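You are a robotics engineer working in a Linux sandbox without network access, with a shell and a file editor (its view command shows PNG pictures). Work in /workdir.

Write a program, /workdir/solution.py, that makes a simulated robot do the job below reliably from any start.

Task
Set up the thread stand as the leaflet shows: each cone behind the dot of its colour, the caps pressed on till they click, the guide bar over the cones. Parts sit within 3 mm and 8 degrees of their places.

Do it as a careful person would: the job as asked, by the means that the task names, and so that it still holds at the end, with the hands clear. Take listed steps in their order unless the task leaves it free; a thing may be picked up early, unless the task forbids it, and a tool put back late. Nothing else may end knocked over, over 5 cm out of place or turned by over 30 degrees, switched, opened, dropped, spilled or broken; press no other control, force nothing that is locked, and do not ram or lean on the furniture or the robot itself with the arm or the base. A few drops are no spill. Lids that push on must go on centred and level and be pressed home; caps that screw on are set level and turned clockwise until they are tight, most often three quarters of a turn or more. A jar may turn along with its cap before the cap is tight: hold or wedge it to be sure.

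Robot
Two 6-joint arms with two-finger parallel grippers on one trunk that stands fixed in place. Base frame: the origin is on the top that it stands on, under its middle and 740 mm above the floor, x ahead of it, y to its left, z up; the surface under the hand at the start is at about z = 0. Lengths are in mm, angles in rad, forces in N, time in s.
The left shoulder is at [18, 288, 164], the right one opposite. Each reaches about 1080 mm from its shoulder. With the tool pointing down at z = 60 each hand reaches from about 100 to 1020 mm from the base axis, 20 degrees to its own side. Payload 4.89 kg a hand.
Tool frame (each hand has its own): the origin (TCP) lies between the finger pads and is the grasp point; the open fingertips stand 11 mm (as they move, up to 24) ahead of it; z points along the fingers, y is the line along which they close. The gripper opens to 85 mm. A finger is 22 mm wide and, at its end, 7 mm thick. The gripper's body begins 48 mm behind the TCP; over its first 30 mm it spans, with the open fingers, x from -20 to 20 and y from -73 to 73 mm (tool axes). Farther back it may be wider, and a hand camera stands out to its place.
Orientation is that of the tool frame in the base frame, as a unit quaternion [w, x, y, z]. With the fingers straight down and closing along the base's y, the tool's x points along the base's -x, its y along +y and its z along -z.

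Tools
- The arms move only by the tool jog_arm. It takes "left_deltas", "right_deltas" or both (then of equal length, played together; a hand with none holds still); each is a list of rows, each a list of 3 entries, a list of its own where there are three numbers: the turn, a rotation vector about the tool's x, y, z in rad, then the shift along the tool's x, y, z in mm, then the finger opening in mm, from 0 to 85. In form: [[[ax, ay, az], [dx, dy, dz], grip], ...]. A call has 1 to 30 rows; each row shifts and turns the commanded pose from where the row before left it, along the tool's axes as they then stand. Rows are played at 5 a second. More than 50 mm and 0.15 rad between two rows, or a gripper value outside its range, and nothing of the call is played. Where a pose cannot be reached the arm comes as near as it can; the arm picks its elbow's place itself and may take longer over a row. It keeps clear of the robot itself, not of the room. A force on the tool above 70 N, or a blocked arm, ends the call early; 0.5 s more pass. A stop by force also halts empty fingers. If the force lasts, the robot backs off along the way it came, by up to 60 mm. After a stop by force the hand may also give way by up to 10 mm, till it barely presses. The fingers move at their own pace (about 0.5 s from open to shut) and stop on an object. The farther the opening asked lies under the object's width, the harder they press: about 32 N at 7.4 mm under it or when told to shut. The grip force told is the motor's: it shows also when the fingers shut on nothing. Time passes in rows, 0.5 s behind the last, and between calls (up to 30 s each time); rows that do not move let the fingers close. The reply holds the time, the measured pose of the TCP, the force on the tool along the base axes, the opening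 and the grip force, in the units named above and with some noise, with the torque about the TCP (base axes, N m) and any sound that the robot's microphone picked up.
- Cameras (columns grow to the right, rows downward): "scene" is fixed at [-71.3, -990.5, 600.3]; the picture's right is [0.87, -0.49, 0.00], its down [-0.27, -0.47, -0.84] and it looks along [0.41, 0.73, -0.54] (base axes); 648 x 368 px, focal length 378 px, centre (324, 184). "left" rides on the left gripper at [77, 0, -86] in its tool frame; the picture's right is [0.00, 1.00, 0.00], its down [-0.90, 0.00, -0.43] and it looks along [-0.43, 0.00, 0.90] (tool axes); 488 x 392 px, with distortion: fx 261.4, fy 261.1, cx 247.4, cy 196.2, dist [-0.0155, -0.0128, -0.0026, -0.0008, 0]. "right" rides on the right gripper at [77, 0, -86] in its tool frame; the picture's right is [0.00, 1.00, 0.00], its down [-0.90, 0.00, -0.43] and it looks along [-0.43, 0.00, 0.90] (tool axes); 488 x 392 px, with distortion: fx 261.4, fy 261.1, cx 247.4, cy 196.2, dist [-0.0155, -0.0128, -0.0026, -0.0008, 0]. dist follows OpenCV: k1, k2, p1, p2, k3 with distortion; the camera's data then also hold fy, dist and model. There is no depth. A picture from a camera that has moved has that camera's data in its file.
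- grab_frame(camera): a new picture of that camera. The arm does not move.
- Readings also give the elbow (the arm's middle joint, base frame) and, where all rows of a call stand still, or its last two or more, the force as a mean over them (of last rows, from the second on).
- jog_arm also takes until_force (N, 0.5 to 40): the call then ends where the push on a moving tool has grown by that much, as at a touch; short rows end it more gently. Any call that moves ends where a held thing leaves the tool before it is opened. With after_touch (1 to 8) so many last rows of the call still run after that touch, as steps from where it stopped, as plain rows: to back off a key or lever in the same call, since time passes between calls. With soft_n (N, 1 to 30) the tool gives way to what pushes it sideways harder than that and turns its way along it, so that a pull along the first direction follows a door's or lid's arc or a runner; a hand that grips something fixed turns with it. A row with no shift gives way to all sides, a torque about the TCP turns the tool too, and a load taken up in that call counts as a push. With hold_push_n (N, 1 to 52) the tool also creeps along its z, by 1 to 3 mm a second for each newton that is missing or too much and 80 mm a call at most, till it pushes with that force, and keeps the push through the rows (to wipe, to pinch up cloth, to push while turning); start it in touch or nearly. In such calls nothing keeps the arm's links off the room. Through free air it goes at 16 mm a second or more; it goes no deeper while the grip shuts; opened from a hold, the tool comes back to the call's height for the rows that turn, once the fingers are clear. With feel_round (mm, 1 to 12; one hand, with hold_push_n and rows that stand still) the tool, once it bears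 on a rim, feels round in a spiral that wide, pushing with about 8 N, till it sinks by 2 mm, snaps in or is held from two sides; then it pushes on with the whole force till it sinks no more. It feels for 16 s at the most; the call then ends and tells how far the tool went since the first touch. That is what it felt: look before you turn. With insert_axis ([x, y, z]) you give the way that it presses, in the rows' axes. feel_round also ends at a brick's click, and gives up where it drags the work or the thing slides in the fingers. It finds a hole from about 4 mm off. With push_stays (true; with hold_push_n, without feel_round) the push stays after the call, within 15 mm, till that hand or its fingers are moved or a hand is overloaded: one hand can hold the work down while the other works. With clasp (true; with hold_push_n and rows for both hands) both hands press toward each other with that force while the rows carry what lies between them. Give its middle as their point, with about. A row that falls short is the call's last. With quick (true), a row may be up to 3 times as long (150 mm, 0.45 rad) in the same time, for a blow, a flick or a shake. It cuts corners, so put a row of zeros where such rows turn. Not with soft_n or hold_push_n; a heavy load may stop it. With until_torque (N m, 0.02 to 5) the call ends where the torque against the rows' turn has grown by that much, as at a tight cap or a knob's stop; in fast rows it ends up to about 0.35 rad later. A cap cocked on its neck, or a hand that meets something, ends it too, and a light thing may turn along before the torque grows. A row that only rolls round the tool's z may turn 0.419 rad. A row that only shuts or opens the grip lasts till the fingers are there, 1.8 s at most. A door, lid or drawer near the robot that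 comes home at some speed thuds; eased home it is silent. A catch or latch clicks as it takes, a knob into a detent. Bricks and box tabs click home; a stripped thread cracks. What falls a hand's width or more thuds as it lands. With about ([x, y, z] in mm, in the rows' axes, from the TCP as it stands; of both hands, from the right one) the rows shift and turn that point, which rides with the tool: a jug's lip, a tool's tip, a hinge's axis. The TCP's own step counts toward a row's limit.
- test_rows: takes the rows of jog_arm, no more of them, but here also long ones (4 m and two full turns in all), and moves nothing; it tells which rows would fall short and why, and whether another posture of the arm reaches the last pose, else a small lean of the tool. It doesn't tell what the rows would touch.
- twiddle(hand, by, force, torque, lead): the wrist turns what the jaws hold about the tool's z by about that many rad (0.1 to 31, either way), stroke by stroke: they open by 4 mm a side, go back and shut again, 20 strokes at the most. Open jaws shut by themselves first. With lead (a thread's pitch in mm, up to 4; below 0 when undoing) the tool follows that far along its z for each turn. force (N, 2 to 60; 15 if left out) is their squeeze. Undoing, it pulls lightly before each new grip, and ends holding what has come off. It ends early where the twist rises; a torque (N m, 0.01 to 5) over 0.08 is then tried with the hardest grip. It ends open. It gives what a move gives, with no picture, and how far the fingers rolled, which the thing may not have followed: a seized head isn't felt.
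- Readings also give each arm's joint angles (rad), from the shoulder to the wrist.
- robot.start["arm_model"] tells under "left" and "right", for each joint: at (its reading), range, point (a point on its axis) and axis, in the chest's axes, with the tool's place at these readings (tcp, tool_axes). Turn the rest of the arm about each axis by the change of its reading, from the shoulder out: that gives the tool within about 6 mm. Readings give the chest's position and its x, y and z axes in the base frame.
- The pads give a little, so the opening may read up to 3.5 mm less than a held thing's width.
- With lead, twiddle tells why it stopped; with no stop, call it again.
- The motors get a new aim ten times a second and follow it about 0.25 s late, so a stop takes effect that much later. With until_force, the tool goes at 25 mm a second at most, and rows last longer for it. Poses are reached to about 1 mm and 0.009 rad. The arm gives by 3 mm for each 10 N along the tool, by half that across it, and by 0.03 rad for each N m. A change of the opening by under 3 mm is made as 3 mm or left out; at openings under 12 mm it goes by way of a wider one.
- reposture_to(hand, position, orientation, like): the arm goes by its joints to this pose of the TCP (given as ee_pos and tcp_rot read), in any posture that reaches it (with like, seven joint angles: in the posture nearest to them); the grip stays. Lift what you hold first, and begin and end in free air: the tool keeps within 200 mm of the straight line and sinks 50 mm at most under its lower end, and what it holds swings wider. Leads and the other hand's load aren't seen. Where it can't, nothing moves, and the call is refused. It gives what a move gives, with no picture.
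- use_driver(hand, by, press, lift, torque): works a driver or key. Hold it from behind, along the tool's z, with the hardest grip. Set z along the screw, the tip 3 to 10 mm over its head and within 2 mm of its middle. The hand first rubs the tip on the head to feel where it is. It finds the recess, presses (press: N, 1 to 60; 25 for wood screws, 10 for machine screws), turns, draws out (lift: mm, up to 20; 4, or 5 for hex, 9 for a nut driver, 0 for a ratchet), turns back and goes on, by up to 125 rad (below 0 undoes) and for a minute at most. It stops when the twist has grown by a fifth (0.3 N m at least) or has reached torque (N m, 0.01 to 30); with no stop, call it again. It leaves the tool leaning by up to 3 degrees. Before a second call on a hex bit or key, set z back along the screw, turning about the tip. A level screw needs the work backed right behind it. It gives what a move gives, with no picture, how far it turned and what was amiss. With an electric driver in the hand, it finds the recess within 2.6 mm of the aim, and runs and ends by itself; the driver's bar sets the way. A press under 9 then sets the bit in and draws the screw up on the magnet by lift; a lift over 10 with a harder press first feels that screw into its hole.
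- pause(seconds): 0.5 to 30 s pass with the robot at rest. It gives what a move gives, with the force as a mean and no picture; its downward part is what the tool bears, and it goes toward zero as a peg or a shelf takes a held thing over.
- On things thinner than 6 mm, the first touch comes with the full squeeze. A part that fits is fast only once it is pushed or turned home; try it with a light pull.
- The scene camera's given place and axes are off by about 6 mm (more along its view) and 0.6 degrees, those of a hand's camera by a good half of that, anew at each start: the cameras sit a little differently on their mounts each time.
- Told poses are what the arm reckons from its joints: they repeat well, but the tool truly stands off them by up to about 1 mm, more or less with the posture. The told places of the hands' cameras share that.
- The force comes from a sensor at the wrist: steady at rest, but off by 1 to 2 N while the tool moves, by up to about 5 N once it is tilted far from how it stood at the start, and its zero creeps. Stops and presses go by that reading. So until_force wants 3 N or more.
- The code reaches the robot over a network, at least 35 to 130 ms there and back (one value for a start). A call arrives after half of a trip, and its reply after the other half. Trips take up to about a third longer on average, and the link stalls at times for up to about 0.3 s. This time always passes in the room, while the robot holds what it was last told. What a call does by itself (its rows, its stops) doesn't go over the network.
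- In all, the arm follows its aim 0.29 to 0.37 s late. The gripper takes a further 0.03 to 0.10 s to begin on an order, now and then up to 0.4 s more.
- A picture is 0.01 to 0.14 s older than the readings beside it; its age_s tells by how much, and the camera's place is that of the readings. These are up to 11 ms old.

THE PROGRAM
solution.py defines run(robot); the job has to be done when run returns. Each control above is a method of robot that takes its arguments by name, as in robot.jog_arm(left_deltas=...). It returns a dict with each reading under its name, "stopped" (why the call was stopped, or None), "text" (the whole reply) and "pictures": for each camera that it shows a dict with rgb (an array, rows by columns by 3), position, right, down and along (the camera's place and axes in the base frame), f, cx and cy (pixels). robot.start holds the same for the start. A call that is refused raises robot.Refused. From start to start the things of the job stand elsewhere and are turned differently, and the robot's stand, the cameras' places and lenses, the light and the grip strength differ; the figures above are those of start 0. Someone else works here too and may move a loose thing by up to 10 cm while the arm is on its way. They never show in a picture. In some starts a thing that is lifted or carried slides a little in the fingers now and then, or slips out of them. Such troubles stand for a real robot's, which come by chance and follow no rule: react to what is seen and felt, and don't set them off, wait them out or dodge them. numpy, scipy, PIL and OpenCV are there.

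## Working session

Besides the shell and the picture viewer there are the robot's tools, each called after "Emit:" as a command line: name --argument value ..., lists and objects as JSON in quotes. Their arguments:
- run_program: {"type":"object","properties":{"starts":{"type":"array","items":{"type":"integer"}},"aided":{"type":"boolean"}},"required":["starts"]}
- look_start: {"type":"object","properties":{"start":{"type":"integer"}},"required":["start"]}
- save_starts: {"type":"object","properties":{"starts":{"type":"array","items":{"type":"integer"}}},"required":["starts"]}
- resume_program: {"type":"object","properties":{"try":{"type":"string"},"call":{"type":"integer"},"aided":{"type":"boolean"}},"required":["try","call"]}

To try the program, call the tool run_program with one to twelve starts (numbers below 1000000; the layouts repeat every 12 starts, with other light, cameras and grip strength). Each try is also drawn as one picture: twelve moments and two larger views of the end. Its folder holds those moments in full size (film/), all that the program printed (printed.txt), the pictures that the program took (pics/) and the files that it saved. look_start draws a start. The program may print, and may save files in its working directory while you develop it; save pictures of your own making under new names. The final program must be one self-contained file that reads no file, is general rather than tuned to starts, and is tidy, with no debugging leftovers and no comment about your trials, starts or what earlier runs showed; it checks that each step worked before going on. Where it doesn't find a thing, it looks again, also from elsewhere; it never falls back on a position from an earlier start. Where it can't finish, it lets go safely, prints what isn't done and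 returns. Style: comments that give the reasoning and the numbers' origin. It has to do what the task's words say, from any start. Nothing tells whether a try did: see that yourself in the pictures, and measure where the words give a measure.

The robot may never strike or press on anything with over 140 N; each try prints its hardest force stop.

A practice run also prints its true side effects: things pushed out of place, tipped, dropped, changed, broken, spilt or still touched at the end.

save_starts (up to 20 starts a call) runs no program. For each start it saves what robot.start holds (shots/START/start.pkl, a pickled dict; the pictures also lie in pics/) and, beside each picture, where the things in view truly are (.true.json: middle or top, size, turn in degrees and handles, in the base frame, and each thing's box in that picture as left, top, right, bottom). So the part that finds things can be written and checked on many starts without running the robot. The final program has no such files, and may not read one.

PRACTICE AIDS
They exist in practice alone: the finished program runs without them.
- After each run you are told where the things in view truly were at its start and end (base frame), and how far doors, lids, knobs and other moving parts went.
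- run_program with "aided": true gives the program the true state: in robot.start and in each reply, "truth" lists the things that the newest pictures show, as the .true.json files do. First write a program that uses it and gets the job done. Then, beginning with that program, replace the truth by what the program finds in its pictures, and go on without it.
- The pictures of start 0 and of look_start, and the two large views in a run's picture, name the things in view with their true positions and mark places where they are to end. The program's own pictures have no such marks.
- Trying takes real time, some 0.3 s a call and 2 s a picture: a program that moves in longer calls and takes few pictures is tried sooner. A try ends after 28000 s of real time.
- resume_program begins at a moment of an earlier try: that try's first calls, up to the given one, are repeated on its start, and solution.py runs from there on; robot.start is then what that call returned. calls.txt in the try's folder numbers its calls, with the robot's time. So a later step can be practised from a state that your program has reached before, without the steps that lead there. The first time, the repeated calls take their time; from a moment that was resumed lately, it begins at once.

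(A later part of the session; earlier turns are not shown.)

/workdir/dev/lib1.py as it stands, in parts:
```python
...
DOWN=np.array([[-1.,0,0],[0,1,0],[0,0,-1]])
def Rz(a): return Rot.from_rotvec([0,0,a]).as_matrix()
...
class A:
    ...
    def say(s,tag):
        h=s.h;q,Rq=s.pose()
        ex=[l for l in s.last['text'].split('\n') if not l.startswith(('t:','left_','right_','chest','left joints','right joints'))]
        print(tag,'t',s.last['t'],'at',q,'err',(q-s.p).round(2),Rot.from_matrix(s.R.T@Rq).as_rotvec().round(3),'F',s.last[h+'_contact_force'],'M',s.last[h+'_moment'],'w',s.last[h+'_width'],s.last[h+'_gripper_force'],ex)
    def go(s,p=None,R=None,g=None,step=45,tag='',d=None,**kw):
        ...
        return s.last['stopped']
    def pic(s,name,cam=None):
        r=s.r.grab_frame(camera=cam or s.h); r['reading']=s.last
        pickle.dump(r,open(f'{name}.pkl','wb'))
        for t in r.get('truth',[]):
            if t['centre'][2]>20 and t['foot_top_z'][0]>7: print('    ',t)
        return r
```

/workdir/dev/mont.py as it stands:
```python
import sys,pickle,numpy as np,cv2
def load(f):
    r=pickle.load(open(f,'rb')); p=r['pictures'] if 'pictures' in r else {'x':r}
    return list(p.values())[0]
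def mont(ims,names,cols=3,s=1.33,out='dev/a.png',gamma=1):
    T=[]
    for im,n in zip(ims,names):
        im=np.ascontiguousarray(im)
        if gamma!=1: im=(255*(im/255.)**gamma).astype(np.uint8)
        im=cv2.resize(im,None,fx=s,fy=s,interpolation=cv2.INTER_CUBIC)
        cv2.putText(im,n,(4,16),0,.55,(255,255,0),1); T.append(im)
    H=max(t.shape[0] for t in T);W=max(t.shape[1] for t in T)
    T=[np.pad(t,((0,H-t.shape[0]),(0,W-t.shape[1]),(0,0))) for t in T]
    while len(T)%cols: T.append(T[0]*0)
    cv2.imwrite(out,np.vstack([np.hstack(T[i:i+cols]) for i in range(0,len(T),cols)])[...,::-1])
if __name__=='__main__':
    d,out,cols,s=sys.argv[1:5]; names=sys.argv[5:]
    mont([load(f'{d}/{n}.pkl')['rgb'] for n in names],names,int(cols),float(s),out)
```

```bash
cd /workdir; cat runs/007_start0/printed.txt | cut -c1-330;  python3 dev/mont.py runs/007_start0 dev/a.png 4 1 pad0 pad3 pad5 pad7 hold0 hold3 hold5 hold7 cone0 cone3 cone5 cone7 cap0 cap3 cap5 cap7 mast0 mast1 mast2 mast3
```

```text
 t 1.9 at [600.  299.1 400.7] err [ 0.  -0.9  0.7] [ 0.004 -0.004 -0.002] F [0.1, -0.2, -0.1] M [0.04, 0.02, 0.0] w 85.2 0.0 []
 t 4.0 at [399.8 499.8 400.7] err [-0.2 -0.2  0.7] [ 0.004 -0.004 -0.002] F [0.4, -0.2, -0.1] M [0.07, 0.08, 0.0] w 85.2 0.0 []
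 t 5.0 at [ 500.2 -400.3  329.5] err [ 0.2 -0.3 -0.5] [ 0.002 -0.002 -0.002] F [0.2, 0.7, 0.5] M [-0.08, 0.03, 0.01] w 85.2 0.1 []
 t 8.1 at [268.5  71.8 330.2] err [-0.1  0.   0.2] [ 0.006 -0.004 -0.002] F [-0.7, 0.0, 0.0] M [0.03, -0.12, 0.0] w 66.0 0.1 []
 t 10.2 at [268.5  72.   46.6] err [-0.1  0.2 -0.2] [ 0.002  0.    -0.002] F [0.2, 0.2, 1.0] M [-0.02, 0.02, 0.01] w 66.0 0.1 []
 t 11.9 at [269.   71.7  21.6] err [ 0.4 -0.1 -0.2] [ 0.002 -0.002 -0.002] F [-0.1, 0.4, 0.4] M [-0.03, -0.01, 0.02] w 66.0 0.1 []
shut t 13.7 at [269.1  71.6  23.7] err [ 0.5 -0.2  1.9] [-0.002 -0.002 -0.002] F [-0.5, -0.9, 6.3] M [-0.02, -0.02, 0.0] w 34.0 26.3 []
 t 14.9 at [269.1  71.8  41.2] err [ 0.5  0.  -0.6] [ 0.     0.    -0.002] F [0.3, 0.8, -0.5] M [-0.07, 0.04, -0.04] w 33.5 26.0 []
 t 16.6 at [268.5  71.3 229.5] err [-0.1 -0.5 -0.5] [ 0.     0.    -0.002] F [0.0, 0.4, 0.3] M [-0.07, -0.01, -0.01] w 33.5 25.1 []
     {'name': 'felt pad', 'centre': [268.0, 71.0, 211.0], 'size': [54.0, 54.0, 9.0], 'yaw': -95.0, 'tilt': 1, 'foot_top_z': [206.0, 216.0]}
 t 19.2 at [ 361.7 -279.7  200. ] err [-0.31 -0.63  0.  ] [ 0.     0.    -0.002] F [-0.1, 0.5, 0.6] M [-0.07, 0.01, -0.04] w 33.5 25.0 []
 t 20.7 at [ 361.9 -279.5  174.8] err [-0.11 -0.43 -0.2 ] [ 0.     0.    -0.002] F [0.2, 0.6, 1.0] M [-0.06, 0.04, 0.01] w 33.5 26.6 []
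     {'name': 'felt pad', 'centre': [362.0, -279.0, 156.0], 'size': [54.0, 54.0, 9.0], 'yaw': -95.0, 'tilt': 1, 'foot_top_z': [151.0, 162.0]}
ins t 22.3 at [ 362.4 -279.3  169.6] err [ 0.39 -0.23  0.  ] [ 0.     0.    -0.002] F [-0.2, 0.5, 1.3] M [-0.03, -0.05, 0.01] w 33.5 25.4 ["stopped in row 5 (right hand): the force on the tool changed by as much as was asked; the commanded pose now lies on the row's line, as far along as the tool got"]
     {'name': 'felt pad', 'centre': [362.0, -279.0, 151.0], 'size': [54.0, 54.0, 9.0], 'yaw': -95.0, 'tilt': 1, 'foot_top_z': [146.0, 156.0]}
open t 23.5 at [ 362.4 -279.3  169.6] err [ 0.39 -0.23  0.  ] [ 0.     0.    -0.002] F [-0.3, 0.3, 0.6] M [-0.01, -0.05, 0.01] w 63.5 0.1 ['heard: thud']
     {'name': 'felt pad', 'centre': [362.0, -280.0, 23.0], 'size': [54.0, 54.0, 9.0], 'yaw': -84.0, 'tilt': 0, 'foot_top_z': [18.0, 27.0]}
 t 24.9 at [ 361.9 -279.3  259.7] err [-0.11 -0.23 -0.3 ] [ 0.    -0.002 -0.002] F [0.1, 0.2, -0.2] M [-0.05, 0.02, -0.01] w 63.5 0.0 []
     {'name': 'felt pad', 'centre': [362.0, -280.0, 23.0], 'size': [54.0, 54.0, 9.0], 'yaw': -84.0, 'tilt': 0, 'foot_top_z': [18.0, 27.0]}
 t 27.5 at [ 234.5 -660.9  259.6] err [-0.3  0.  -0.4] [-0.004 -0.002 -0.002] F [0.8, 0.6, 0.0] M [-0.08, 0.12, 0.0] w 41.5 0.1 []
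 t 29.0 at [ 234.9 -660.7   80.4] err [0.1 0.2 0.4] [-0.002  0.    -0.002] F [0.3, 0.5, 0.7] M [-0.04, 0.04, 0.01] w 41.5 0.0 []
 t 30.7 at [ 234.8 -660.7   54.8] err [ 0.   0.2 -0.2] [ 0.     0.    -0.002] F [0.1, 0.0, 0.6] M [0.03, 0.02, 0.0] w 41.5 0.1 []
     {'name': 'felt pad', 'centre': [362.0, -280.0, 23.0], 'size': [54.0, 54.0, 9.0], 'yaw': -84.0, 'tilt': 0, 'foot_top_z': [18.0, 27.0]}
shut t 32.5 at [ 234.8 -660.7   54.9] err [ 0.   0.2 -0.1] [ 0.002  0.    -0.002] F [0.5, 0.1, 0.4] M [-0.01, 0.08, 0.02] w 28.8 31.8 []
     {'name': 'felt pad', 'centre': [362.0, -280.0, 23.0], 'size': [54.0, 54.0, 9.0], 'yaw': -84.0, 'tilt': 0, 'foot_top_z': [18.0, 27.0]}
 t 33.7 at [ 235.  -660.6   74.9] err [ 0.2  0.3 -0.1] [ 0.     0.    -0.002] F [0.0, 0.6, -0.4] M [-0.08, 0.01, -0.03] w 28.8 32.2 []
 t 35.4 at [ 235.3 -660.6  259.3] err [ 0.5  0.3 -0.7] [ 0.     0.    -0.002] F [-0.6, 0.1, 0.1] M [0.01, -0.09, -0.01] w 28.8 31.9 []
     {'name': 'felt pad', 'centre': [362.0, -280.0, 23.0], 'size': [54.0, 54.0, 9.0], 'yaw': -84.0, 'tilt': 0, 'foot_top_z': [18.0, 27.0]}
     {'name': 'cone holder', 'centre': [234.0, -661.0, 228.0], 'size': [46.0, 44.0, 47.0], 'yaw': -60.0, 'tilt': 0, 'foot_top_z': [204.0, 252.0]}
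 t 38.0 at [ 361.4 -279.9  230.3] err [-0.61 -0.83  0.3 ] [ 0.002  0.    -0.002] F [-0.3, 0.1, 0.4] M [0.02, -0.05, 0.02] w 28.8 31.3 []
 t 39.3 at [ 362.  -279.4  209.3] err [-0.01 -0.33  0.3 ] [ 0.     0.    -0.002] F [0.3, 0.9, 0.3] M [-0.1, 0.03, 0.03] w 28.8 31.8 []
     {'name': 'felt pad', 'centre': [362.0, -280.0, 23.0], 'size': [54.0, 54.0, 9.0], 'yaw': -84.0, 'tilt': 0, 'foot_top_z': [18.0, 27.0]}
     {'name': 'cone holder', 'centre': [361.0, -279.0, 178.0], 'size': [46.0, 44.0, 47.0], 'yaw': -60.0, 'tilt': 0, 'foot_top_z': [154.0, 201.0]}
ins t 42.1 at [ 362.3 -279.3  190.2] err [ 0.29 -0.23  0.2 ] [ 0.     0.    -0.002] F [0.4, 0.1, 0.5] M [-0.03, 0.04, 0.02] w 28.5 31.6 []
     {'name': 'felt pad', 'centre': [362.0, -280.0, 23.0], 'size': [54.0, 54.0, 9.0], 'yaw': -84.0, 'tilt': 0, 'foot_top_z': [18.0, 27.0]}
     {'name': 'cone holder', 'centre': [361.0, -279.0, 159.0], 'size': [46.0, 44.0, 47.0], 'yaw': -60.0, 'tilt': 0, 'foot_top_z': [135.0, 182.0]}
ins t 46.3 at [ 362.6 -279.   107. ] err [0.59 0.07 1.  ] [ 0.    -0.002 -0.002] F [-0.2, 0.7, 0.3] M [-0.08, -0.06, 0.01] w 28.5 31.8 []
     {'name': 'felt pad', 'centre': [362.0, -280.0, 23.0], 'size': [54.0, 54.0, 9.0], 'yaw': -84.0, 'tilt': 0, 'foot_top_z': [18.0, 27.0]}
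     {'name': 'cone holder', 'centre': [361.0, -279.0, 76.0], 'size': [46.0, 44.0, 47.0], 'yaw': -60.0, 'tilt': 0, 'foot_top_z': [52.0, 99.0]}
open t 47.5 at [ 362.5 -279.   106.9] err [0.49 0.07 0.9 ] [ 0.    -0.002 -0.002] F [-0.2, 0.6, 0.3] M [-0.07, -0.06, 0.0] w 42.5 0.0 []
     {'name': 'felt pad', 'centre': [362.0, -280.0, 23.0], 'size': [54.0, 54.0, 9.0], 'yaw': -84.0, 'tilt': 0, 'foot_top_z': [18.0, 27.0]}
     {'name': 'cone holder', 'centre': [361.0, -279.0, 51.0], 'size': [46.0, 44.0, 47.0], 'yaw': -62.0, 'tilt': 0, 'foot_top_z': [27.0, 74.0]}
 t 49.2 at [ 361.5 -279.   300.4] err [-0.51  0.07  0.4 ] [ 0.    -0.004 -0.002] F [-0.2, 0.6, 0.0] M [-0.06, -0.01, -0.03] w 42.5 0.0 []
     {'name': 'felt pad', 'centre': [362.0, -280.0, 23.0], 'size': [54.0, 54.0, 9.0], 'yaw': -84.0, 'tilt': 0, 'foot_top_z': [18.0, 27.0]}
     {'name': 'cone holder', 'centre': [361.0, -279.0, 51.0], 'size': [46.0, 44.0, 47.0], 'yaw': -62.0, 'tilt': 0, 'foot_top_z': [27.0, 74.0]}
 t 51.0 at [ 428.  -454.   300.9] err [ 0.  -0.3  0.9] [-0.004 -0.002 -0.002] F [0.2, 1.1, 0.3] M [-0.17, 0.02, -0.02] w 62.5 0.1 []
 t 52.5 at [ 427.6 -454.2  121.3] err [-0.4 -0.5  1.3] [ 0.     0.    -0.002] F [-0.1, 0.6, 0.9] M [-0.07, -0.04, 0.03] w 62.5 0.1 []
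 t 54.2 at [ 427.9 -454.    96.3] err [-0.1 -0.3  1.3] [ 0.    -0.002 -0.002] F [0.4, 0.4, 1.7] M [-0.04, 0.07, 0.0] w 62.5 0.1 []
     {'name': 'felt pad', 'centre': [362.0, -280.0, 23.0], 'size': [54.0, 54.0, 9.0], 'yaw': -84.0, 'tilt': 0, 'foot_top_z': [18.0, 27.0]}
     {'name': 'cone holder', 'centre': [361.0, -279.0, 51.0], 'size': [46.0, 44.0, 47.0], 'yaw': -62.0, 'tilt': 0, 'foot_top_z': [27.0, 74.0]}
shut t 56.1 at [ 427.8 -453.9   96.5] err [-0.2 -0.2  1.5] [ 0.    -0.002 -0.002] F [-0.3, 1.1, 0.6] M [-0.15, -0.01, 0.0] w 44.5 31.3 []
     {'name': 'felt pad', 'centre': [362.0, -280.0, 23.0], 'size': [54.0, 54.0, 9.0], 'yaw': -84.0, 'tilt': 0, 'foot_top_z': [18.0, 27.0]}
     {'name': 'cone holder', 'centre': [361.0, -279.0, 51.0], 'size': [46.0, 44.0, 47.0], 'yaw': -62.0, 'tilt': 0, 'foot_top_z': [27.0, 74.0]}
 t 57.3 at [ 427.7 -453.8  116.4] err [-0.3 -0.1  1.4] [ 0.    -0.002 -0.002] F [-0.2, -0.1, -0.6] M [0.01, -0.03, 0.0] w 44.0 31.5 []
 t 58.8 at [ 427.9 -453.9  280.8] err [-0.1 -0.2  0.8] [ 0.    -0.002 -0.002] F [0.1, 0.4, -0.6] M [-0.04, 0.02, 0.0] w 44.0 31.7 []
     {'name': 'yellow thread cone', 'centre': [427.0, -454.0, 237.0], 'size': [56.0, 56.0, 105.0], 'yaw': -82.0, 'tilt': 0, 'foot_top_z': [184.0, 290.0]}
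     {'name': 'felt pad', 'centre': [362.0, -280.0, 23.0], 'size': [54.0, 54.0, 9.0], 'yaw': -84.0, 'tilt': 0, 'foot_top_z': [18.0, 27.0]}
     {'name': 'cone holder', 'centre': [361.0, -279.0, 51.0], 'size': [46.0, 44.0, 47.0], 'yaw': -62.0, 'tilt': 0, 'foot_top_z': [27.0, 74.0]}
 t 60.6 at [ 361.5 -279.3  280.7] err [-0.51 -0.23  0.7 ] [ 0.    -0.002 -0.002] F [-0.1, -0.1, -0.7] M [0.05, -0.04, 0.01] w 44.0 31.7 []
 t 62.1 at [ 362.  -279.4  251. ] err [-0.01 -0.33  1.  ] [ 0.    -0.002 -0.002] F [0.2, -0.2, -0.2] M [0.04, 0.01, 0.0] w 44.0 31.6 []
     {'name': 'yellow thread cone', 'centre': [361.0, -279.0, 207.0], 'size': [56.0, 56.0, 105.0], 'yaw': -82.0, 'tilt': 0, 'foot_top_z': [154.0, 260.0]}
     {'name': 'felt pad', 'centre': [362.0, -280.0, 23.0], 'size': [54.0, 54.0, 9.0], 'yaw': -84.0, 'tilt': 0, 'foot_top_z': [18.0, 27.0]}
     {'name': 'cone holder', 'centre': [361.0, -279.0, 51.0], 'size': [46.0, 44.0, 47.0], 'yaw': -62.0, 'tilt': 0, 'foot_top_z': [27.0, 74.0]}
ins t 66.1 at [ 362.3 -279.1  170.6] err [ 0.29 -0.03  0.6 ] [ 0.    -0.002 -0.002] F [-0.1, 0.7, -0.2] M [-0.07, -0.02, 0.02] w 44.0 31.1 []
     {'name': 'yellow thread cone', 'centre': [362.0, -279.0, 127.0], 'size': [56.0, 56.0, 105.0], 'yaw': -82.0, 'tilt': 0, 'foot_top_z': [74.0, 179.0]}
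     {'name': 'felt pad', 'centre': [362.0, -280.0, 23.0], 'size': [54.0, 54.0, 9.0], 'yaw': -84.0, 'tilt': 0, 'foot_top_z': [18.0, 27.0]}
     {'name': 'cone holder', 'centre': [361.0, -279.0, 51.0], 'size': [46.0, 44.0, 47.0], 'yaw': -62.0, 'tilt': 0, 'foot_top_z': [27.0, 74.0]}
ins t 70.2 at [ 362.7 -279.2  127.5] err [ 0.69 -0.13  0.  ] [ 0.    -0.002 -0.002] F [0.1, 0.4, 1.5] M [-0.04, 0.01, 0.01] w 44.0 31.3 ["stopped in row 17 (right hand): the force on the tool changed by as much as was asked; the commanded pose now lies on the row's line, as far along as the tool got"]
     {'name': 'yellow thread cone', 'centre': [362.0, -279.0, 84.0], 'size': [56.0, 56.0, 105.0], 'yaw': -82.0, 'tilt': 0, 'foot_top_z': [31.0, 136.0]}
     {'name': 'felt pad', 'centre': [362.0, -280.0, 23.0], 'size': [54.0, 54.0, 9.0], 'yaw': -84.0, 'tilt': 0, 'foot_top_z': [18.0, 27.0]}
     {'name': 'cone holder', 'centre': [361.0, -279.0, 51.0], 'size': [46.0, 44.0, 47.0], 'yaw': -62.0, 'tilt': 0, 'foot_top_z': [27.0, 74.0]}
open t 71.3 at [ 362.7 -279.2  127.5] err [ 0.69 -0.13  0.  ] [ 0.    -0.002 -0.002] F [0.3, 0.5, 0.9] M [-0.05, 0.03, 0.02] w 62.5 0.1 []
     {'name': 'yellow thread cone', 'centre': [362.0, -279.0, 83.0], 'size': [56.0, 56.0, 105.0], 'yaw': -82.0, 'tilt': 0, 'foot_top_z': [31.0, 136.0]}
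     {'name': 'felt pad', 'centre': [362.0, -280.0, 22.0], 'size': [54.0, 54.0, 9.0], 'yaw': -84.0, 'tilt': 0, 'foot_top_z': [18.0, 27.0]}
     {'name': 'cone holder', 'centre': [361.0, -279.0, 50.0], 'size': [46.0, 44.0, 47.0], 'yaw': -62.0, 'tilt': 0, 'foot_top_z': [27.0, 74.0]}
 t 72.7 at [ 362.8 -279.2  219.6] err [ 0.79 -0.13 -0.4 ] [ 0.    -0.004 -0.002] F [-0.1, 0.4, -0.7] M [-0.04, -0.03, 0.0] w 62.5 0.0 []
     {'name': 'yellow thread cone', 'centre': [362.0, -279.0, 83.0], 'size': [56.0, 56.0, 105.0], 'yaw': -82.0, 'tilt': 0, 'foot_top_z': [31.0, 136.0]}
     {'name': 'felt pad', 'centre': [362.0, -280.0, 22.0], 'size': [54.0, 54.0, 9.0], 'yaw': -84.0, 'tilt': 0, 'foot_top_z': [18.0, 27.0]}
     {'name': 'cone holder', 'centre': [361.0, -279.0, 50.0], 'size': [46.0, 44.0, 47.0], 'yaw': -62.0, 'tilt': 0, 'foot_top_z': [27.0, 74.0]}
 t 74.5 at [ 341.1 -484.8  219.5] err [-0.6  0.5 -0.5] [-0.004 -0.004 -0.002] F [0.2, 0.8, 0.7] M [-0.11, 0.04, 0.0] w 34.5 0.1 []
 t 76.0 at [ 341.5 -485.7   54.6] err [-0.2 -0.4  0.1] [ 0.    -0.002 -0.002] F [0.3, 0.5, 0.5] M [-0.07, 0.03, 0.03] w 34.5 0.0 []
 t 77.7 at [ 341.3 -485.6   29.2] err [-0.4 -0.3 -0.3] [ 0.    -0.002 -0.002] F [0.1, 0.0, 0.8] M [0.01, 0.01, 0.01] w 34.5 0.1 []
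     {'name': 'yellow thread cone', 'centre': [362.0, -279.0, 83.0], 'size': [56.0, 56.0, 105.0], 'yaw': -82.0, 'tilt': 0, 'foot_top_z': [31.0, 136.0]}
     {'name': 'felt pad', 'centre': [362.0, -280.0, 22.0], 'size': [54.0, 54.0, 9.0], 'yaw': -84.0, 'tilt': 0, 'foot_top_z': [18.0, 27.0]}
     {'name': 'cone holder', 'centre': [361.0, -279.0, 50.0], 'size': [46.0, 44.0, 47.0], 'yaw': -62.0, 'tilt': 0, 'foot_top_z': [27.0, 74.0]}
shut t 78.9 at [ 341.3 -485.6   29.3] err [-0.4 -0.3 -0.2] [ 0.    -0.002 -0.002] F [0.3, 0.3, 1.1] M [-0.03, 0.02, 0.02] w 22.0 31.6 []
     {'name': 'yellow thread cone', 'centre': [362.0, -279.0, 83.0], 'size': [56.0, 56.0, 105.0], 'yaw': -82.0, 'tilt': 0, 'foot_top_z': [31.0, 136.0]}
     {'name': 'felt pad', 'centre': [362.0, -280.0, 22.0], 'size': [54.0, 54.0, 9.0], 'yaw': -84.0, 'tilt': 0, 'foot_top_z': [18.0, 27.0]}
     {'name': 'cone holder', 'centre': [361.0, -279.0, 50.0], 'size': [46.0, 44.0, 47.0], 'yaw': -62.0, 'tilt': 0, 'foot_top_z': [27.0, 74.0]}
 t 80.1 at [ 341.5 -485.7   49.2] err [-0.2 -0.4 -0.3] [ 0.    -0.002 -0.002] F [-0.1, 0.6, 0.2] M [-0.07, -0.01, 0.0] w 22.0 31.8 []
 t 81.6 at [ 341.4 -485.5  219.2] err [-0.3 -0.2 -0.8] [ 0.    -0.002 -0.002] F [-0.1, 0.5, 0.1] M [-0.06, -0.03, -0.01] w 22.0 31.4 []
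     {'name': 'yellow thread cone', 'centre': [362.0, -279.0, 83.0], 'size': [56.0, 56.0, 105.0], 'yaw': -82.0, 'tilt': 0, 'foot_top_z': [31.0, 136.0]}
     {'name': 'felt pad', 'centre': [362.0, -280.0, 22.0], 'size': [54.0, 54.0, 9.0], 'yaw': -84.0, 'tilt': 0, 'foot_top_z': [18.0, 27.0]}
     {'name': 'cone holder', 'centre': [361.0, -279.0, 50.0], 'size': [46.0, 44.0, 47.0], 'yaw': -62.0, 'tilt': 0, 'foot_top_z': [27.0, 74.0]}
     {'name': 'spool cap', 'centre': [342.0, -485.0, 198.0], 'size': [36.0, 36.0, 16.0], 'yaw': 39.0, 'tilt': 0, 'foot_top_z': [190.0, 206.0]}
 t 83.4 at [ 361.9 -279.   199.4] err [-0.11  0.07 -0.6 ] [ 0.    -0.002 -0.002] F [0.0, -0.1, 0.7] M [0.04, -0.03, -0.01] w 22.0 32.0 []
 t 84.7 at [ 361.8 -279.   182.6] err [-0.21  0.07 -0.4 ] [ 0.    -0.002 -0.002] F [-0.2, 0.3, 0.8] M [-0.02, -0.04, 0.0] w 22.0 32.0 []
     {'name': 'yellow thread cone', 'centre': [362.0, -279.0, 83.0], 'size': [56.0, 56.0, 105.0], 'yaw': -82.0, 'tilt': 0, 'foot_top_z': [31.0, 136.0]}
     {'name': 'felt pad', 'centre': [362.0, -280.0, 22.0], 'size': [54.0, 54.0, 9.0], 'yaw': -84.0, 'tilt': 0, 'foot_top_z': [18.0, 27.0]}
     {'name': 'cone holder', 'centre': [361.0, -279.0, 50.0], 'size': [46.0, 44.0, 47.0], 'yaw': -62.0, 'tilt': 0, 'foot_top_z': [27.0, 74.0]}
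     {'name': 'spool cap', 'centre': [362.0, -279.0, 161.0], 'size': [36.0, 36.0, 16.0], 'yaw': 39.0, 'tilt': 0, 'foot_top_z': [153.0, 169.0]}
ins t 89.2 at [ 362.1 -279.2  167.2] err [ 0.09 -0.13  0.  ] [ 0.    -0.002 -0.002] F [-0.3, 0.0, 1.6] M [0.0, -0.01, 0.02] w 22.0 31.4 ["stopped in row 19 (right hand): the force on the tool changed by as much as was asked; the commanded pose now lies on the row's line, as far along as the tool got"]
     {'name': 'yellow thread cone', 'centre': [362.0, -279.0, 83.0], 'size': [56.0, 56.0, 105.0], 'yaw': -82.0, 'tilt': 0, 'foot_top_z': [31.0, 136.0]}
     {'name': 'felt pad', 'centre': [362.0, -280.0, 22.0], 'size': [54.0, 54.0, 9.0], 'yaw': -84.0, 'tilt': 0, 'foot_top_z': [18.0, 27.0]}
     {'name': 'cone holder', 'centre': [361.0, -279.0, 50.0], 'size': [46.0, 44.0, 47.0], 'yaw': -62.0, 'tilt': 0, 'foot_top_z': [27.0, 74.0]}
     {'name': 'spool cap', 'centre': [362.0, -279.0, 146.0], 'size': [36.0, 36.0, 16.0], 'yaw': 39.0, 'tilt': 0, 'foot_top_z': [138.0, 154.0]}
press8 t 91.0 at [ 362.1 -279.2  167.2] err [ 0.09 -0.13  0.  ] [ 0.    -0.002 -0.002] F [-0.6, 0.1, 2.3] M [-0.02, -0.05, 0.01] w 22.0 32.1 ["stopped in row 6 (right hand): the force on the tool changed by as much as was asked; the commanded pose now lies on the row's line, as far along as the tool got"]
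press12 t 92.8 at [ 361.6 -279.1  166.2] err [-0.41 -0.03  0.  ] [ 0.    -0.002 -0.002] F [-0.2, -0.5, 1.2] M [0.07, -0.01, 0.01] w 22.0 32.1 ['heard: snap', "stopped in row 7 (right hand): the force on the tool changed by as much as was asked; the commanded pose now lies on the row's line, as far along as the tool got"]
press16 t 94.8 at [ 361.6 -279.1  166.2] err [-0.41 -0.03  0.  ] [ 0.    -0.002 -0.004] F [-0.4, -0.1, 1.3] M [0.04, 0.03, 0.05] w 22.0 31.4 ["stopped in row 7 (right hand): the force on the tool changed by as much as was asked; the commanded pose now lies on the row's line, as far along as the tool got"]
press20 t 97.5 at [ 361.8 -279.1  165. ] err [-0.21 -0.03  0.  ] [ 0.    -0.004 -0.004] F [0.0, -0.1, 1.6] M [0.01, -0.07, 0.05] w 21.5 32.1 ["stopped in row 11 (right hand): the force on the tool changed by as much as was asked; the commanded pose now lies on the row's line, as far along as the tool got"]
press30 t 100.6 at [ 361.8 -279.1  165. ] err [-0.21 -0.03  0.  ] [ 0.    -0.004 -0.002] F [-0.5, -0.1, 1.8] M [0.01, -0.07, 0.06] w 21.5 31.6 ["stopped in row 12 (right hand): the force on the tool changed by as much as was asked; the commanded pose now lies on the row's line, as far along as the tool got"]
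     {'name': 'yellow thread cone', 'centre': [362.0, -279.0, 83.0], 'size': [56.0, 56.0, 105.0], 'yaw': -82.0, 'tilt': 0, 'foot_top_z': [31.0, 136.0]}
     {'name': 'felt pad', 'centre': [362.0, -280.0, 22.0], 'size': [54.0, 54.0, 9.0], 'yaw': -84.0, 'tilt': 0, 'foot_top_z': [18.0, 27.0]}
     {'name': 'cone holder', 'centre': [361.0, -279.0, 50.0], 'size': [46.0, 44.0, 47.0], 'yaw': -62.0, 'tilt': 0, 'foot_top_z': [27.0, 74.0]}
     {'name': 'spool cap', 'centre': [362.0, -279.0, 145.0], 'size': [36.0, 36.0, 16.0], 'yaw': 38.0, 'tilt': 0, 'foot_top_z': [137.0, 153.0]}
open t 101.8 at [ 361.8 -279.1  164.9] err [-0.21 -0.03 -0.1 ] [ 0.    -0.002 -0.004] F [-0.2, -0.2, 0.7] M [0.05, -0.04, 0.02] w 33.5 0.1 []
     {'name': 'yellow thread cone', 'centre': [362.0, -279.0, 83.0], 'size': [56.0, 56.0, 105.0], 'yaw': -82.0, 'tilt': 0, 'foot_top_z': [31.0, 136.0]}
     {'name': 'felt pad', 'centre': [362.0, -280.0, 22.0], 'size': [54.0, 54.0, 9.0], 'yaw': -84.0, 'tilt': 0, 'foot_top_z': [18.0, 27.0]}
     {'name': 'cone holder', 'centre': [361.0, -279.0, 50.0], 'size': [46.0, 44.0, 47.0], 'yaw': -62.0, 'tilt': 0, 'foot_top_z': [27.0, 74.0]}
     {'name': 'spool cap', 'centre': [362.0, -279.0, 145.0], 'size': [36.0, 36.0, 16.0], 'yaw': 38.0, 'tilt': 0, 'foot_top_z': [137.0, 153.0]}
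 t 102.9 at [ 361.7 -279.4  220.3] err [-0.31 -0.33  0.3 ] [ 0.    -0.004 -0.004] F [-0.2, 0.4, -0.2] M [-0.03, -0.04, 0.0] w 33.5 0.0 []
     {'name': 'yellow thread cone', 'centre': [362.0, -279.0, 83.0], 'size': [56.0, 56.0, 105.0], 'yaw': -82.0, 'tilt': 0, 'foot_top_z': [31.0, 136.0]}
     {'name': 'felt pad', 'centre': [362.0, -280.0, 22.0], 'size': [54.0, 54.0, 9.0], 'yaw': -84.0, 'tilt': 0, 'foot_top_z': [18.0, 27.0]}
     {'name': 'cone holder', 'centre': [361.0, -279.0, 50.0], 'size': [46.0, 44.0, 47.0], 'yaw': -62.0, 'tilt': 0, 'foot_top_z': [27.0, 74.0]}
     {'name': 'spool cap', 'centre': [362.0, -279.0, 145.0], 'size': [36.0, 36.0, 16.0], 'yaw': 38.0, 'tilt': 0, 'foot_top_z': [137.0, 153.0]}
 t 104.1 at [ 362.  -279.5  299.6] err [-0.01 -0.43 -0.4 ] [ 0.    -0.004 -0.004] F [0.4, 0.7, -0.3] M [-0.08, 0.06, -0.01] w 33.5 0.2 []
 t 106.4 at [ 557.2 -550.9  330.1] err [-0.3 -0.9  0.1] [-0.003  0.005 -0.001] F [-0.2, 0.9, 0.3] M [-0.12, -0.04, 0.02] w 29.5 0.1 []
 t 107.7 at [ 556.9 -550.9  230.1] err [-0.6 -0.9  0.1] [-0.001  0.002 -0.003] F [-0.3, 0.1, 1.0] M [0.0, -0.06, 0.01] w 29.5 0.1 []
 t 109.4 at [ 556.9 -550.8  205.2] err [-0.6 -0.8  0.2] [-0.001  0.002 -0.003] F [0.2, -0.3, 0.9] M [0.08, 0.03, 0.0] w 29.5 0.1 []
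     {'name': 'yellow thread cone', 'centre': [362.0, -279.0, 83.0], 'size': [56.0, 56.0, 105.0], 'yaw': -82.0, 'tilt': 0, 'foot_top_z': [31.0, 136.0]}
     {'name': 'felt pad', 'centre': [362.0, -280.0, 22.0], 'size': [54.0, 54.0, 9.0], 'yaw': -84.0, 'tilt': 0, 'foot_top_z': [18.0, 27.0]}
     {'name': 'cone holder', 'centre': [361.0, -279.0, 50.0], 'size': [46.0, 44.0, 47.0], 'yaw': -62.0, 'tilt': 0, 'foot_top_z': [27.0, 74.0]}
     {'name': 'spool cap', 'centre': [362.0, -279.0, 145.0], 'size': [36.0, 36.0, 16.0], 'yaw': 38.0, 'tilt': 0, 'foot_top_z': [137.0, 153.0]}
shut t 110.6 at [ 556.9 -550.8  205.3] err [-0.6 -0.8  0.3] [-0.003  0.003 -0.003] F [0.1, 0.3, 1.7] M [0.01, 0.01, 0.0] w 12.0 31.4 []
     {'name': 'yellow thread cone', 'centre': [362.0, -279.0, 83.0], 'size': [56.0, 56.0, 105.0], 'yaw': -82.0, 'tilt': 0, 'foot_top_z': [31.0, 136.0]}
     {'name': 'felt pad', 'centre': [362.0, -280.0, 22.0], 'size': [54.0, 54.0, 9.0], 'yaw': -84.0, 'tilt': 0, 'foot_top_z': [18.0, 27.0]}
     {'name': 'cone holder', 'centre': [361.0, -279.0, 50.0], 'size': [46.0, 44.0, 47.0], 'yaw': -62.0, 'tilt': 0, 'foot_top_z': [27.0, 74.0]}
     {'name': 'spool cap', 'centre': [362.0, -279.0, 145.0], 'size': [36.0, 36.0, 16.0], 'yaw': 38.0, 'tilt': 0, 'foot_top_z': [137.0, 153.0]}
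 t 111.8 at [ 556.7 -550.5  224.7] err [-0.8 -0.5 -0.3] [-0.001  0.002 -0.003] F [0.2, 0.0, -0.6] M [0.03, 0.04, -0.01] w 12.0 31.2 []
 t 113.1 at [ 557.2 -550.9  330.4] err [-0.3 -0.9  0.4] [-0.003  0.003 -0.003] F [0.3, 0.3, -0.7] M [-0.03, 0.03, -0.02] w 12.0 31.9 []
     {'name': 'yellow thread cone', 'centre': [362.0, -279.0, 83.0], 'size': [56.0, 56.0, 105.0], 'yaw': -82.0, 'tilt': 0, 'foot_top_z': [31.0, 136.0]}
     {'name': 'felt pad', 'centre': [362.0, -280.0, 22.0], 'size': [54.0, 54.0, 9.0], 'yaw': -84.0, 'tilt': 0, 'foot_top_z': [18.0, 27.0]}
     {'name': 'cone holder', 'centre': [361.0, -279.0, 50.0], 'size': [46.0, 44.0, 47.0], 'yaw': -62.0, 'tilt': 0, 'foot_top_z': [27.0, 74.0]}
     {'name': 'square mast', 'centre': [557.0, -550.0, 236.0], 'size': [12.0, 12.0, 210.0], 'yaw': -121.0, 'tilt': 0, 'foot_top_z': [131.0, 341.0]}
     {'name': 'spool cap', 'centre': [362.0, -279.0, 145.0], 'size': [36.0, 36.0, 16.0], 'yaw': 38.0, 'tilt': 0, 'foot_top_z': [137.0, 153.0]}
 t 115.9 at [ 414.2 -150.5  330.2] err [ 0.19 -0.18  0.2 ] [-0.002  0.002  0.003] F [0.0, -0.5, 0.2] M [0.09, -0.02, 0.02] w 12.0 32.0 []
 t 117.0 at [ 414.6 -150.4  270.2] err [ 0.59 -0.08  0.2 ] [-0.002  0.002  0.003] F [-0.2, 0.1, 0.2] M [0.01, -0.01, 0.03] w 12.0 31.9 []
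 t 118.3 at [ 414.8 -150.4  256.1] err [ 0.79 -0.08  0.1 ] [-0.002  0.002  0.003] F [-0.1, -0.1, 0.5] M [0.03, -0.01, 0.01] w 12.0 32.1 []
     {'name': 'yellow thread cone', 'centre': [362.0, -279.0, 83.0], 'size': [56.0, 56.0, 105.0], 'yaw': -82.0, 'tilt': 0, 'foot_top_z': [31.0, 136.0]}
     {'name': 'felt pad', 'centre': [362.0, -280.0, 22.0], 'size': [54.0, 54.0, 9.0], 'yaw': -84.0, 'tilt': 0, 'foot_top_z': [18.0, 27.0]}
     {'name': 'cone holder', 'centre': [361.0, -279.0, 50.0], 'size': [46.0, 44.0, 47.0], 'yaw': -62.0, 'tilt': 0, 'foot_top_z': [27.0, 74.0]}
     {'name': 'square mast', 'centre': [415.0, -150.0, 162.0], 'size': [12.0, 12.0, 210.0], 'yaw': -89.0, 'tilt': 0, 'foot_top_z': [57.0, 267.0]}
     {'name': 'spool cap', 'centre': [362.0, -279.0, 145.0], 'size': [36.0, 36.0, 16.0], 'yaw': 38.0, 'tilt': 0, 'foot_top_z': [137.0, 153.0]}Traceback (most recent call last):
  File "/workdir/dev/mont.py", line 18, in <module>
    mont([load(f'{d}/{n}.pkl')['rgb'] for n in names],names,int(cols),float(s),out)
          ~~~~^^^^^^^^^^^^^^^^
  File "/workdir/dev/mont.py", line 3, in load
    r=pickle.load(open(f,'rb')); p=r['pictures'] if 'pictures' in r else {'x':r}
                  ~~~~^^^^^^^^
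FileNotFoundError: [Errno 2] No such file or directory: 'runs/007_start0/pad5.pkl'
```

```bash
cd /workdir; python3 dev/mont.py runs/007_start0 dev/a.png 4 1 pad0 pad3 pad4 pad7 hold0 hold3 hold5 hold7 cone0 cone3 cone5 cone7 cap0 cap3 cap5 cap7 mast0 mast1 mast2 mast3
```

```text
(no output)
```

View /workdir/dev/a.png

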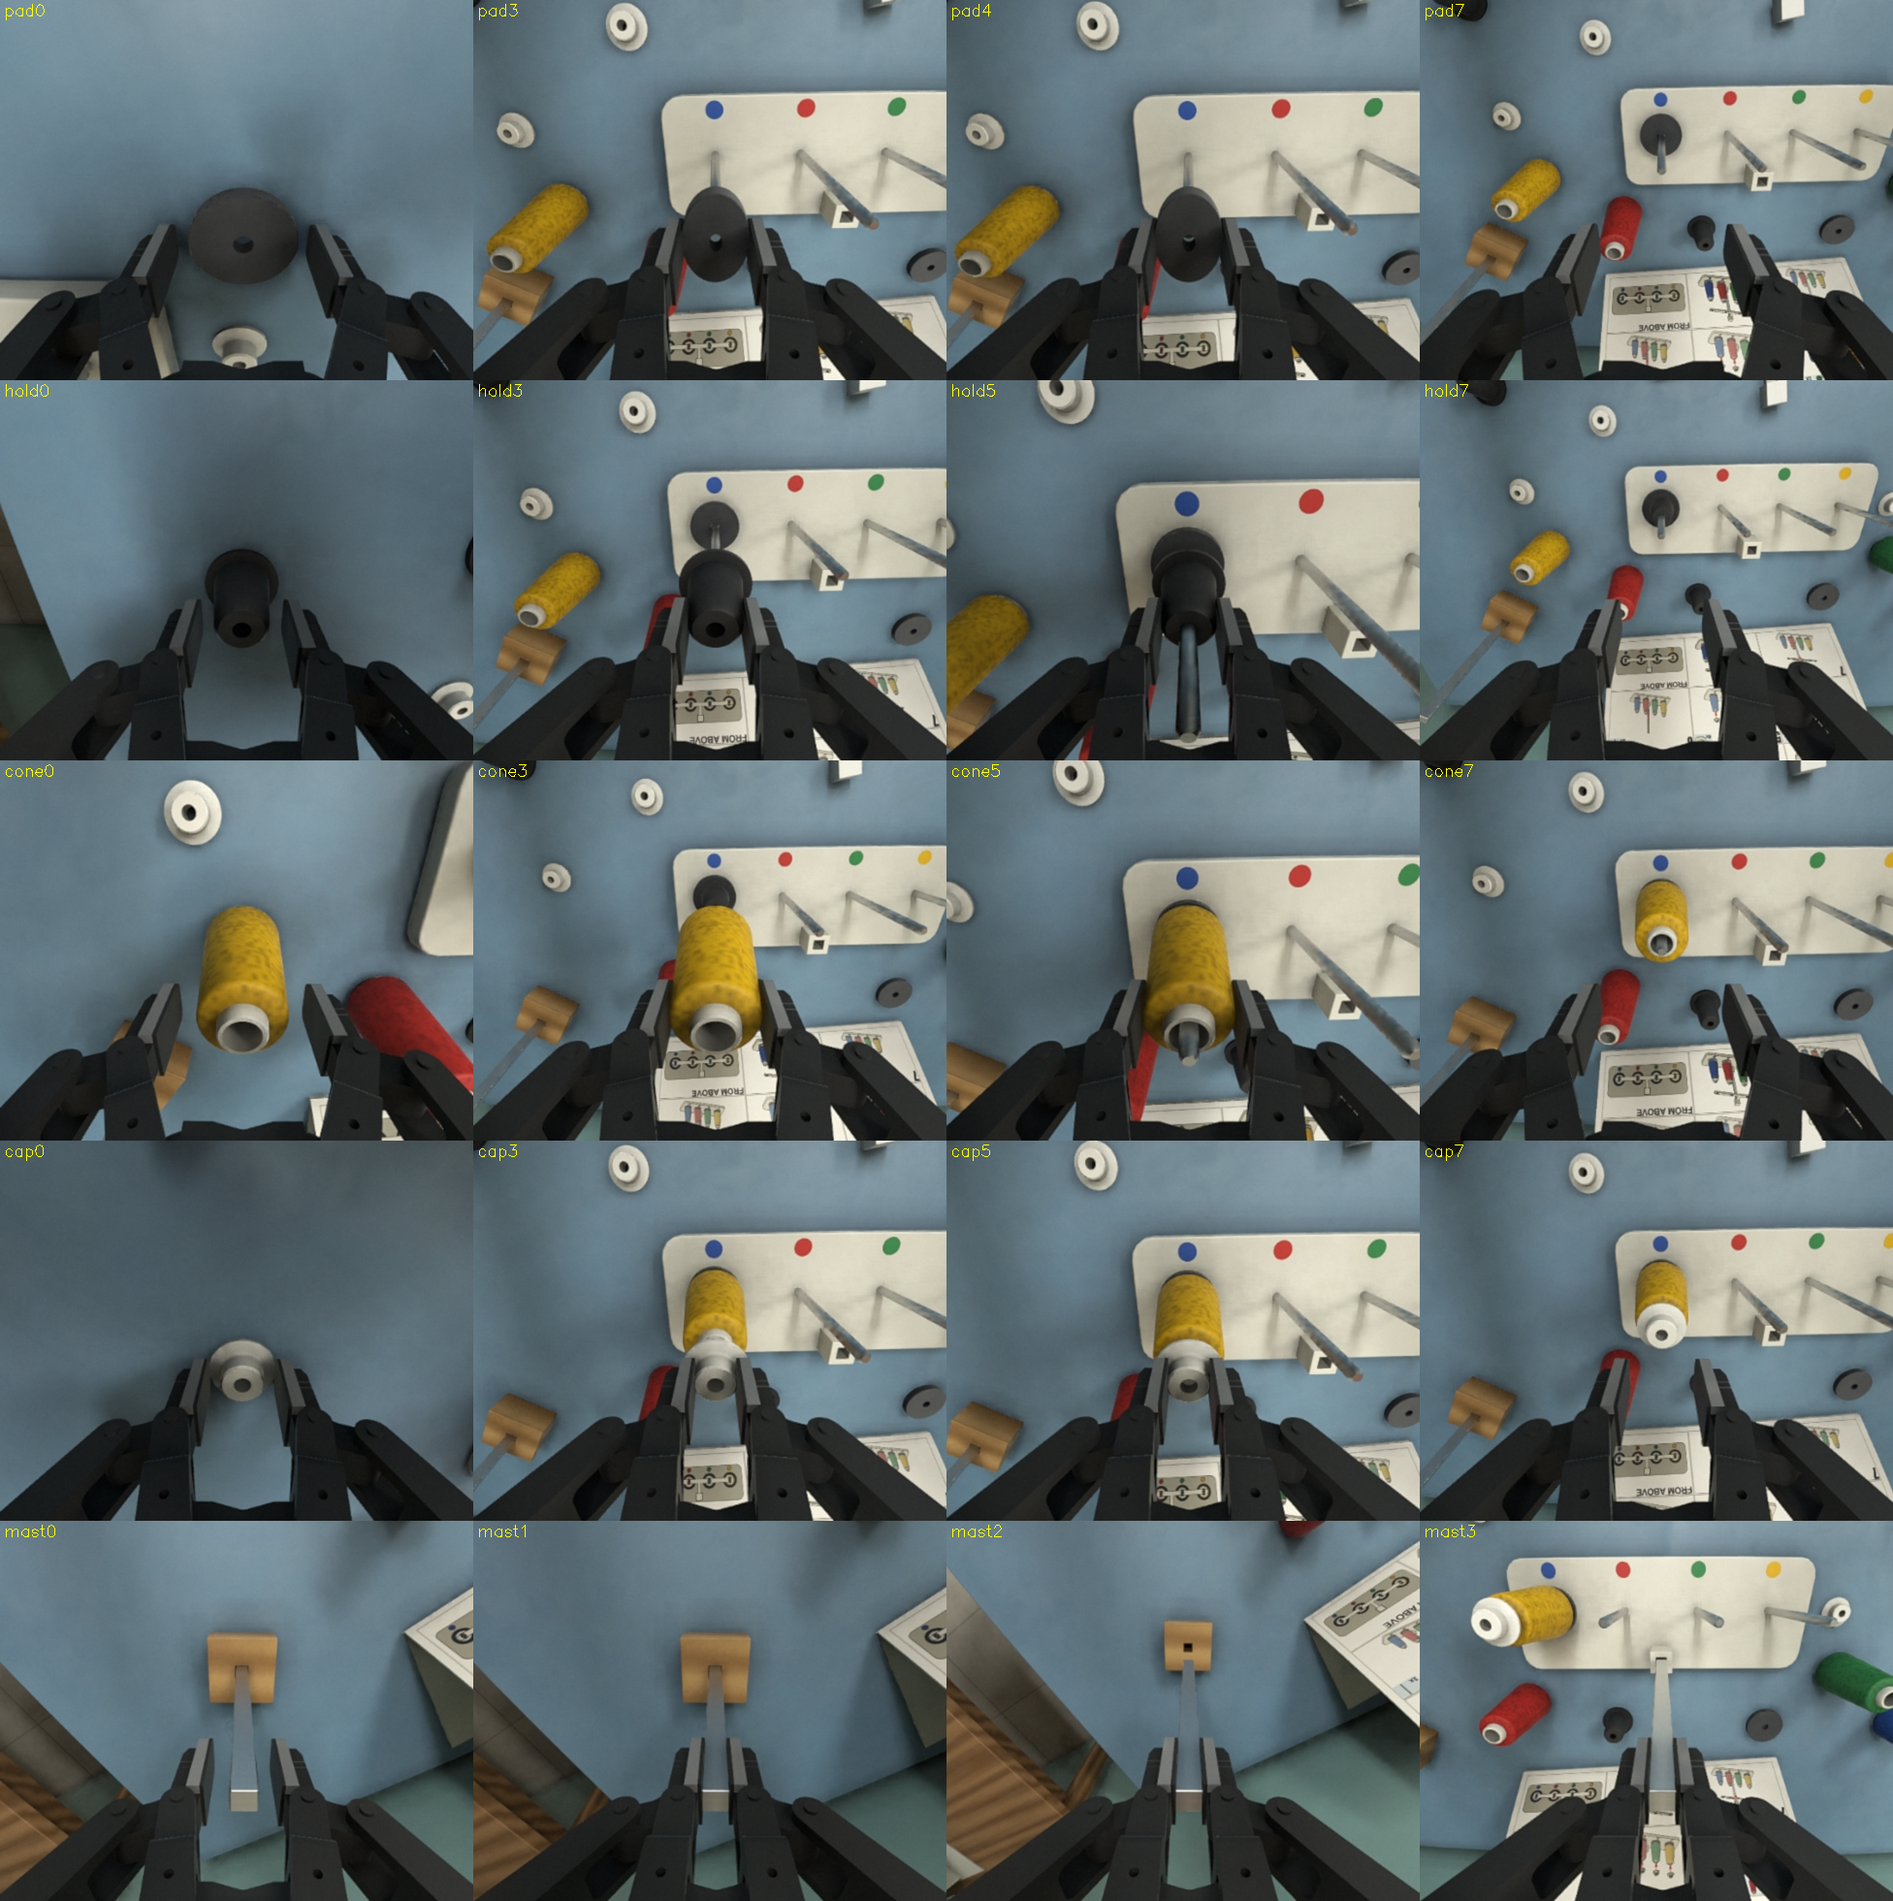

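```bash
cd /workdir; python3 - <<'EOF'
s=open('dev/lib1.py').read()
s=s.replace("ex=[l for","ex=[l[:40] for").replace("        print(tag,'t'","        if tag or ex: print(tag,'t'").replace("            if t['centre'][2]>20 and t['foot_top_z'][0]>7: print('    ',t)","            if show and show in t['name']: print('    ',t['name'],t['centre'],t['yaw'],t['tilt'],t['foot_top_z'])").replace("def pic(s,name,cam=None)","def pic(s,name,cam=None,show=None)")
open('dev/lib1.py','w').write(s)
EOF
cat > dev/e6.py <<'EOF'
def run(robot):
    a=A(robot,'right'); a.g=0
    y=.0234; ex=np.array([np.cos(y),np.sin(y),0]); ey=np.array([-np.sin(y),np.cos(y),0]); o=np.array([316.04,-152.61,0]); Z=np.array([0,0,1.])
    S=o+98*ex
    good=[]
    for dx,dy in [(0,-2),(0,-1.5),(0,-1),(0,-.5),(0,0),(0,.5),(0,1),(0,1.5),(0,2),(-2,0),(-1.5,0),(-1,0),(-.5,0),(.5,0),(1,0),(1.5,0),(2,0)]:
        q=S+dx*ex+dy*ey
        a.go(q+256*Z); a.go(q+254*Z)
        st=a.go(q+244*Z,step=1,until_force=4,tag=f'try {dx} {dy}')
        if not st: good.append(q)
        a.go(d=(256-a.p[2])*Z,step=5)
    if not good: return
    q=np.mean(good,0); print(q-S)
    a.go(q+254*Z); a.go(q+244*Z,step=1,until_force=4,tag='in'); a.go(q+205*Z,step=2,until_force=5,tag='home'); a.pic('m0',show='mast')
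    for f in (10,20,30): a.go(d=-14*Z,step=1,until_force=f,tag='press%d'%f)
    a.pic('m1',show='mast')
    a.go(g=30,tag='open'); a.pic('m2',show='mast'); a.go(d=50*Z); a.pic('m3',show='mast'); a.go(d=40*Z); a.pic('m4',show='mast')
    by=np.radians(12.1)
    a.go([222,-140.5,300],Rz(by)@DOWN,g=40); a.go([222,-140.5,55]); a.go([222,-140.5,30],step=10,until_force=8); a.pic('b0',show='bar')
    a.go(g=0,tag='shut'); a.go(d=20*Z,step=10); a.pic('b1',show='bar'); a.go([222,-140.5,300]); a.go(S+300*Z,Rz(y)@DOWN); a.go(S+275*Z); a.pic('b2',show='bar')
    a.go(S+275*Z+25*ey); a.pic('b3'); a.go(S+275*Z)
EOF
cat dev/lib1.py dev/e6.py > solution.py; tail -3 runs/007_start0/calls.txt
```

```text
97 117.0 s jog_arm
98 118.3 s jog_arm
99 118.4 s grab_frame
```

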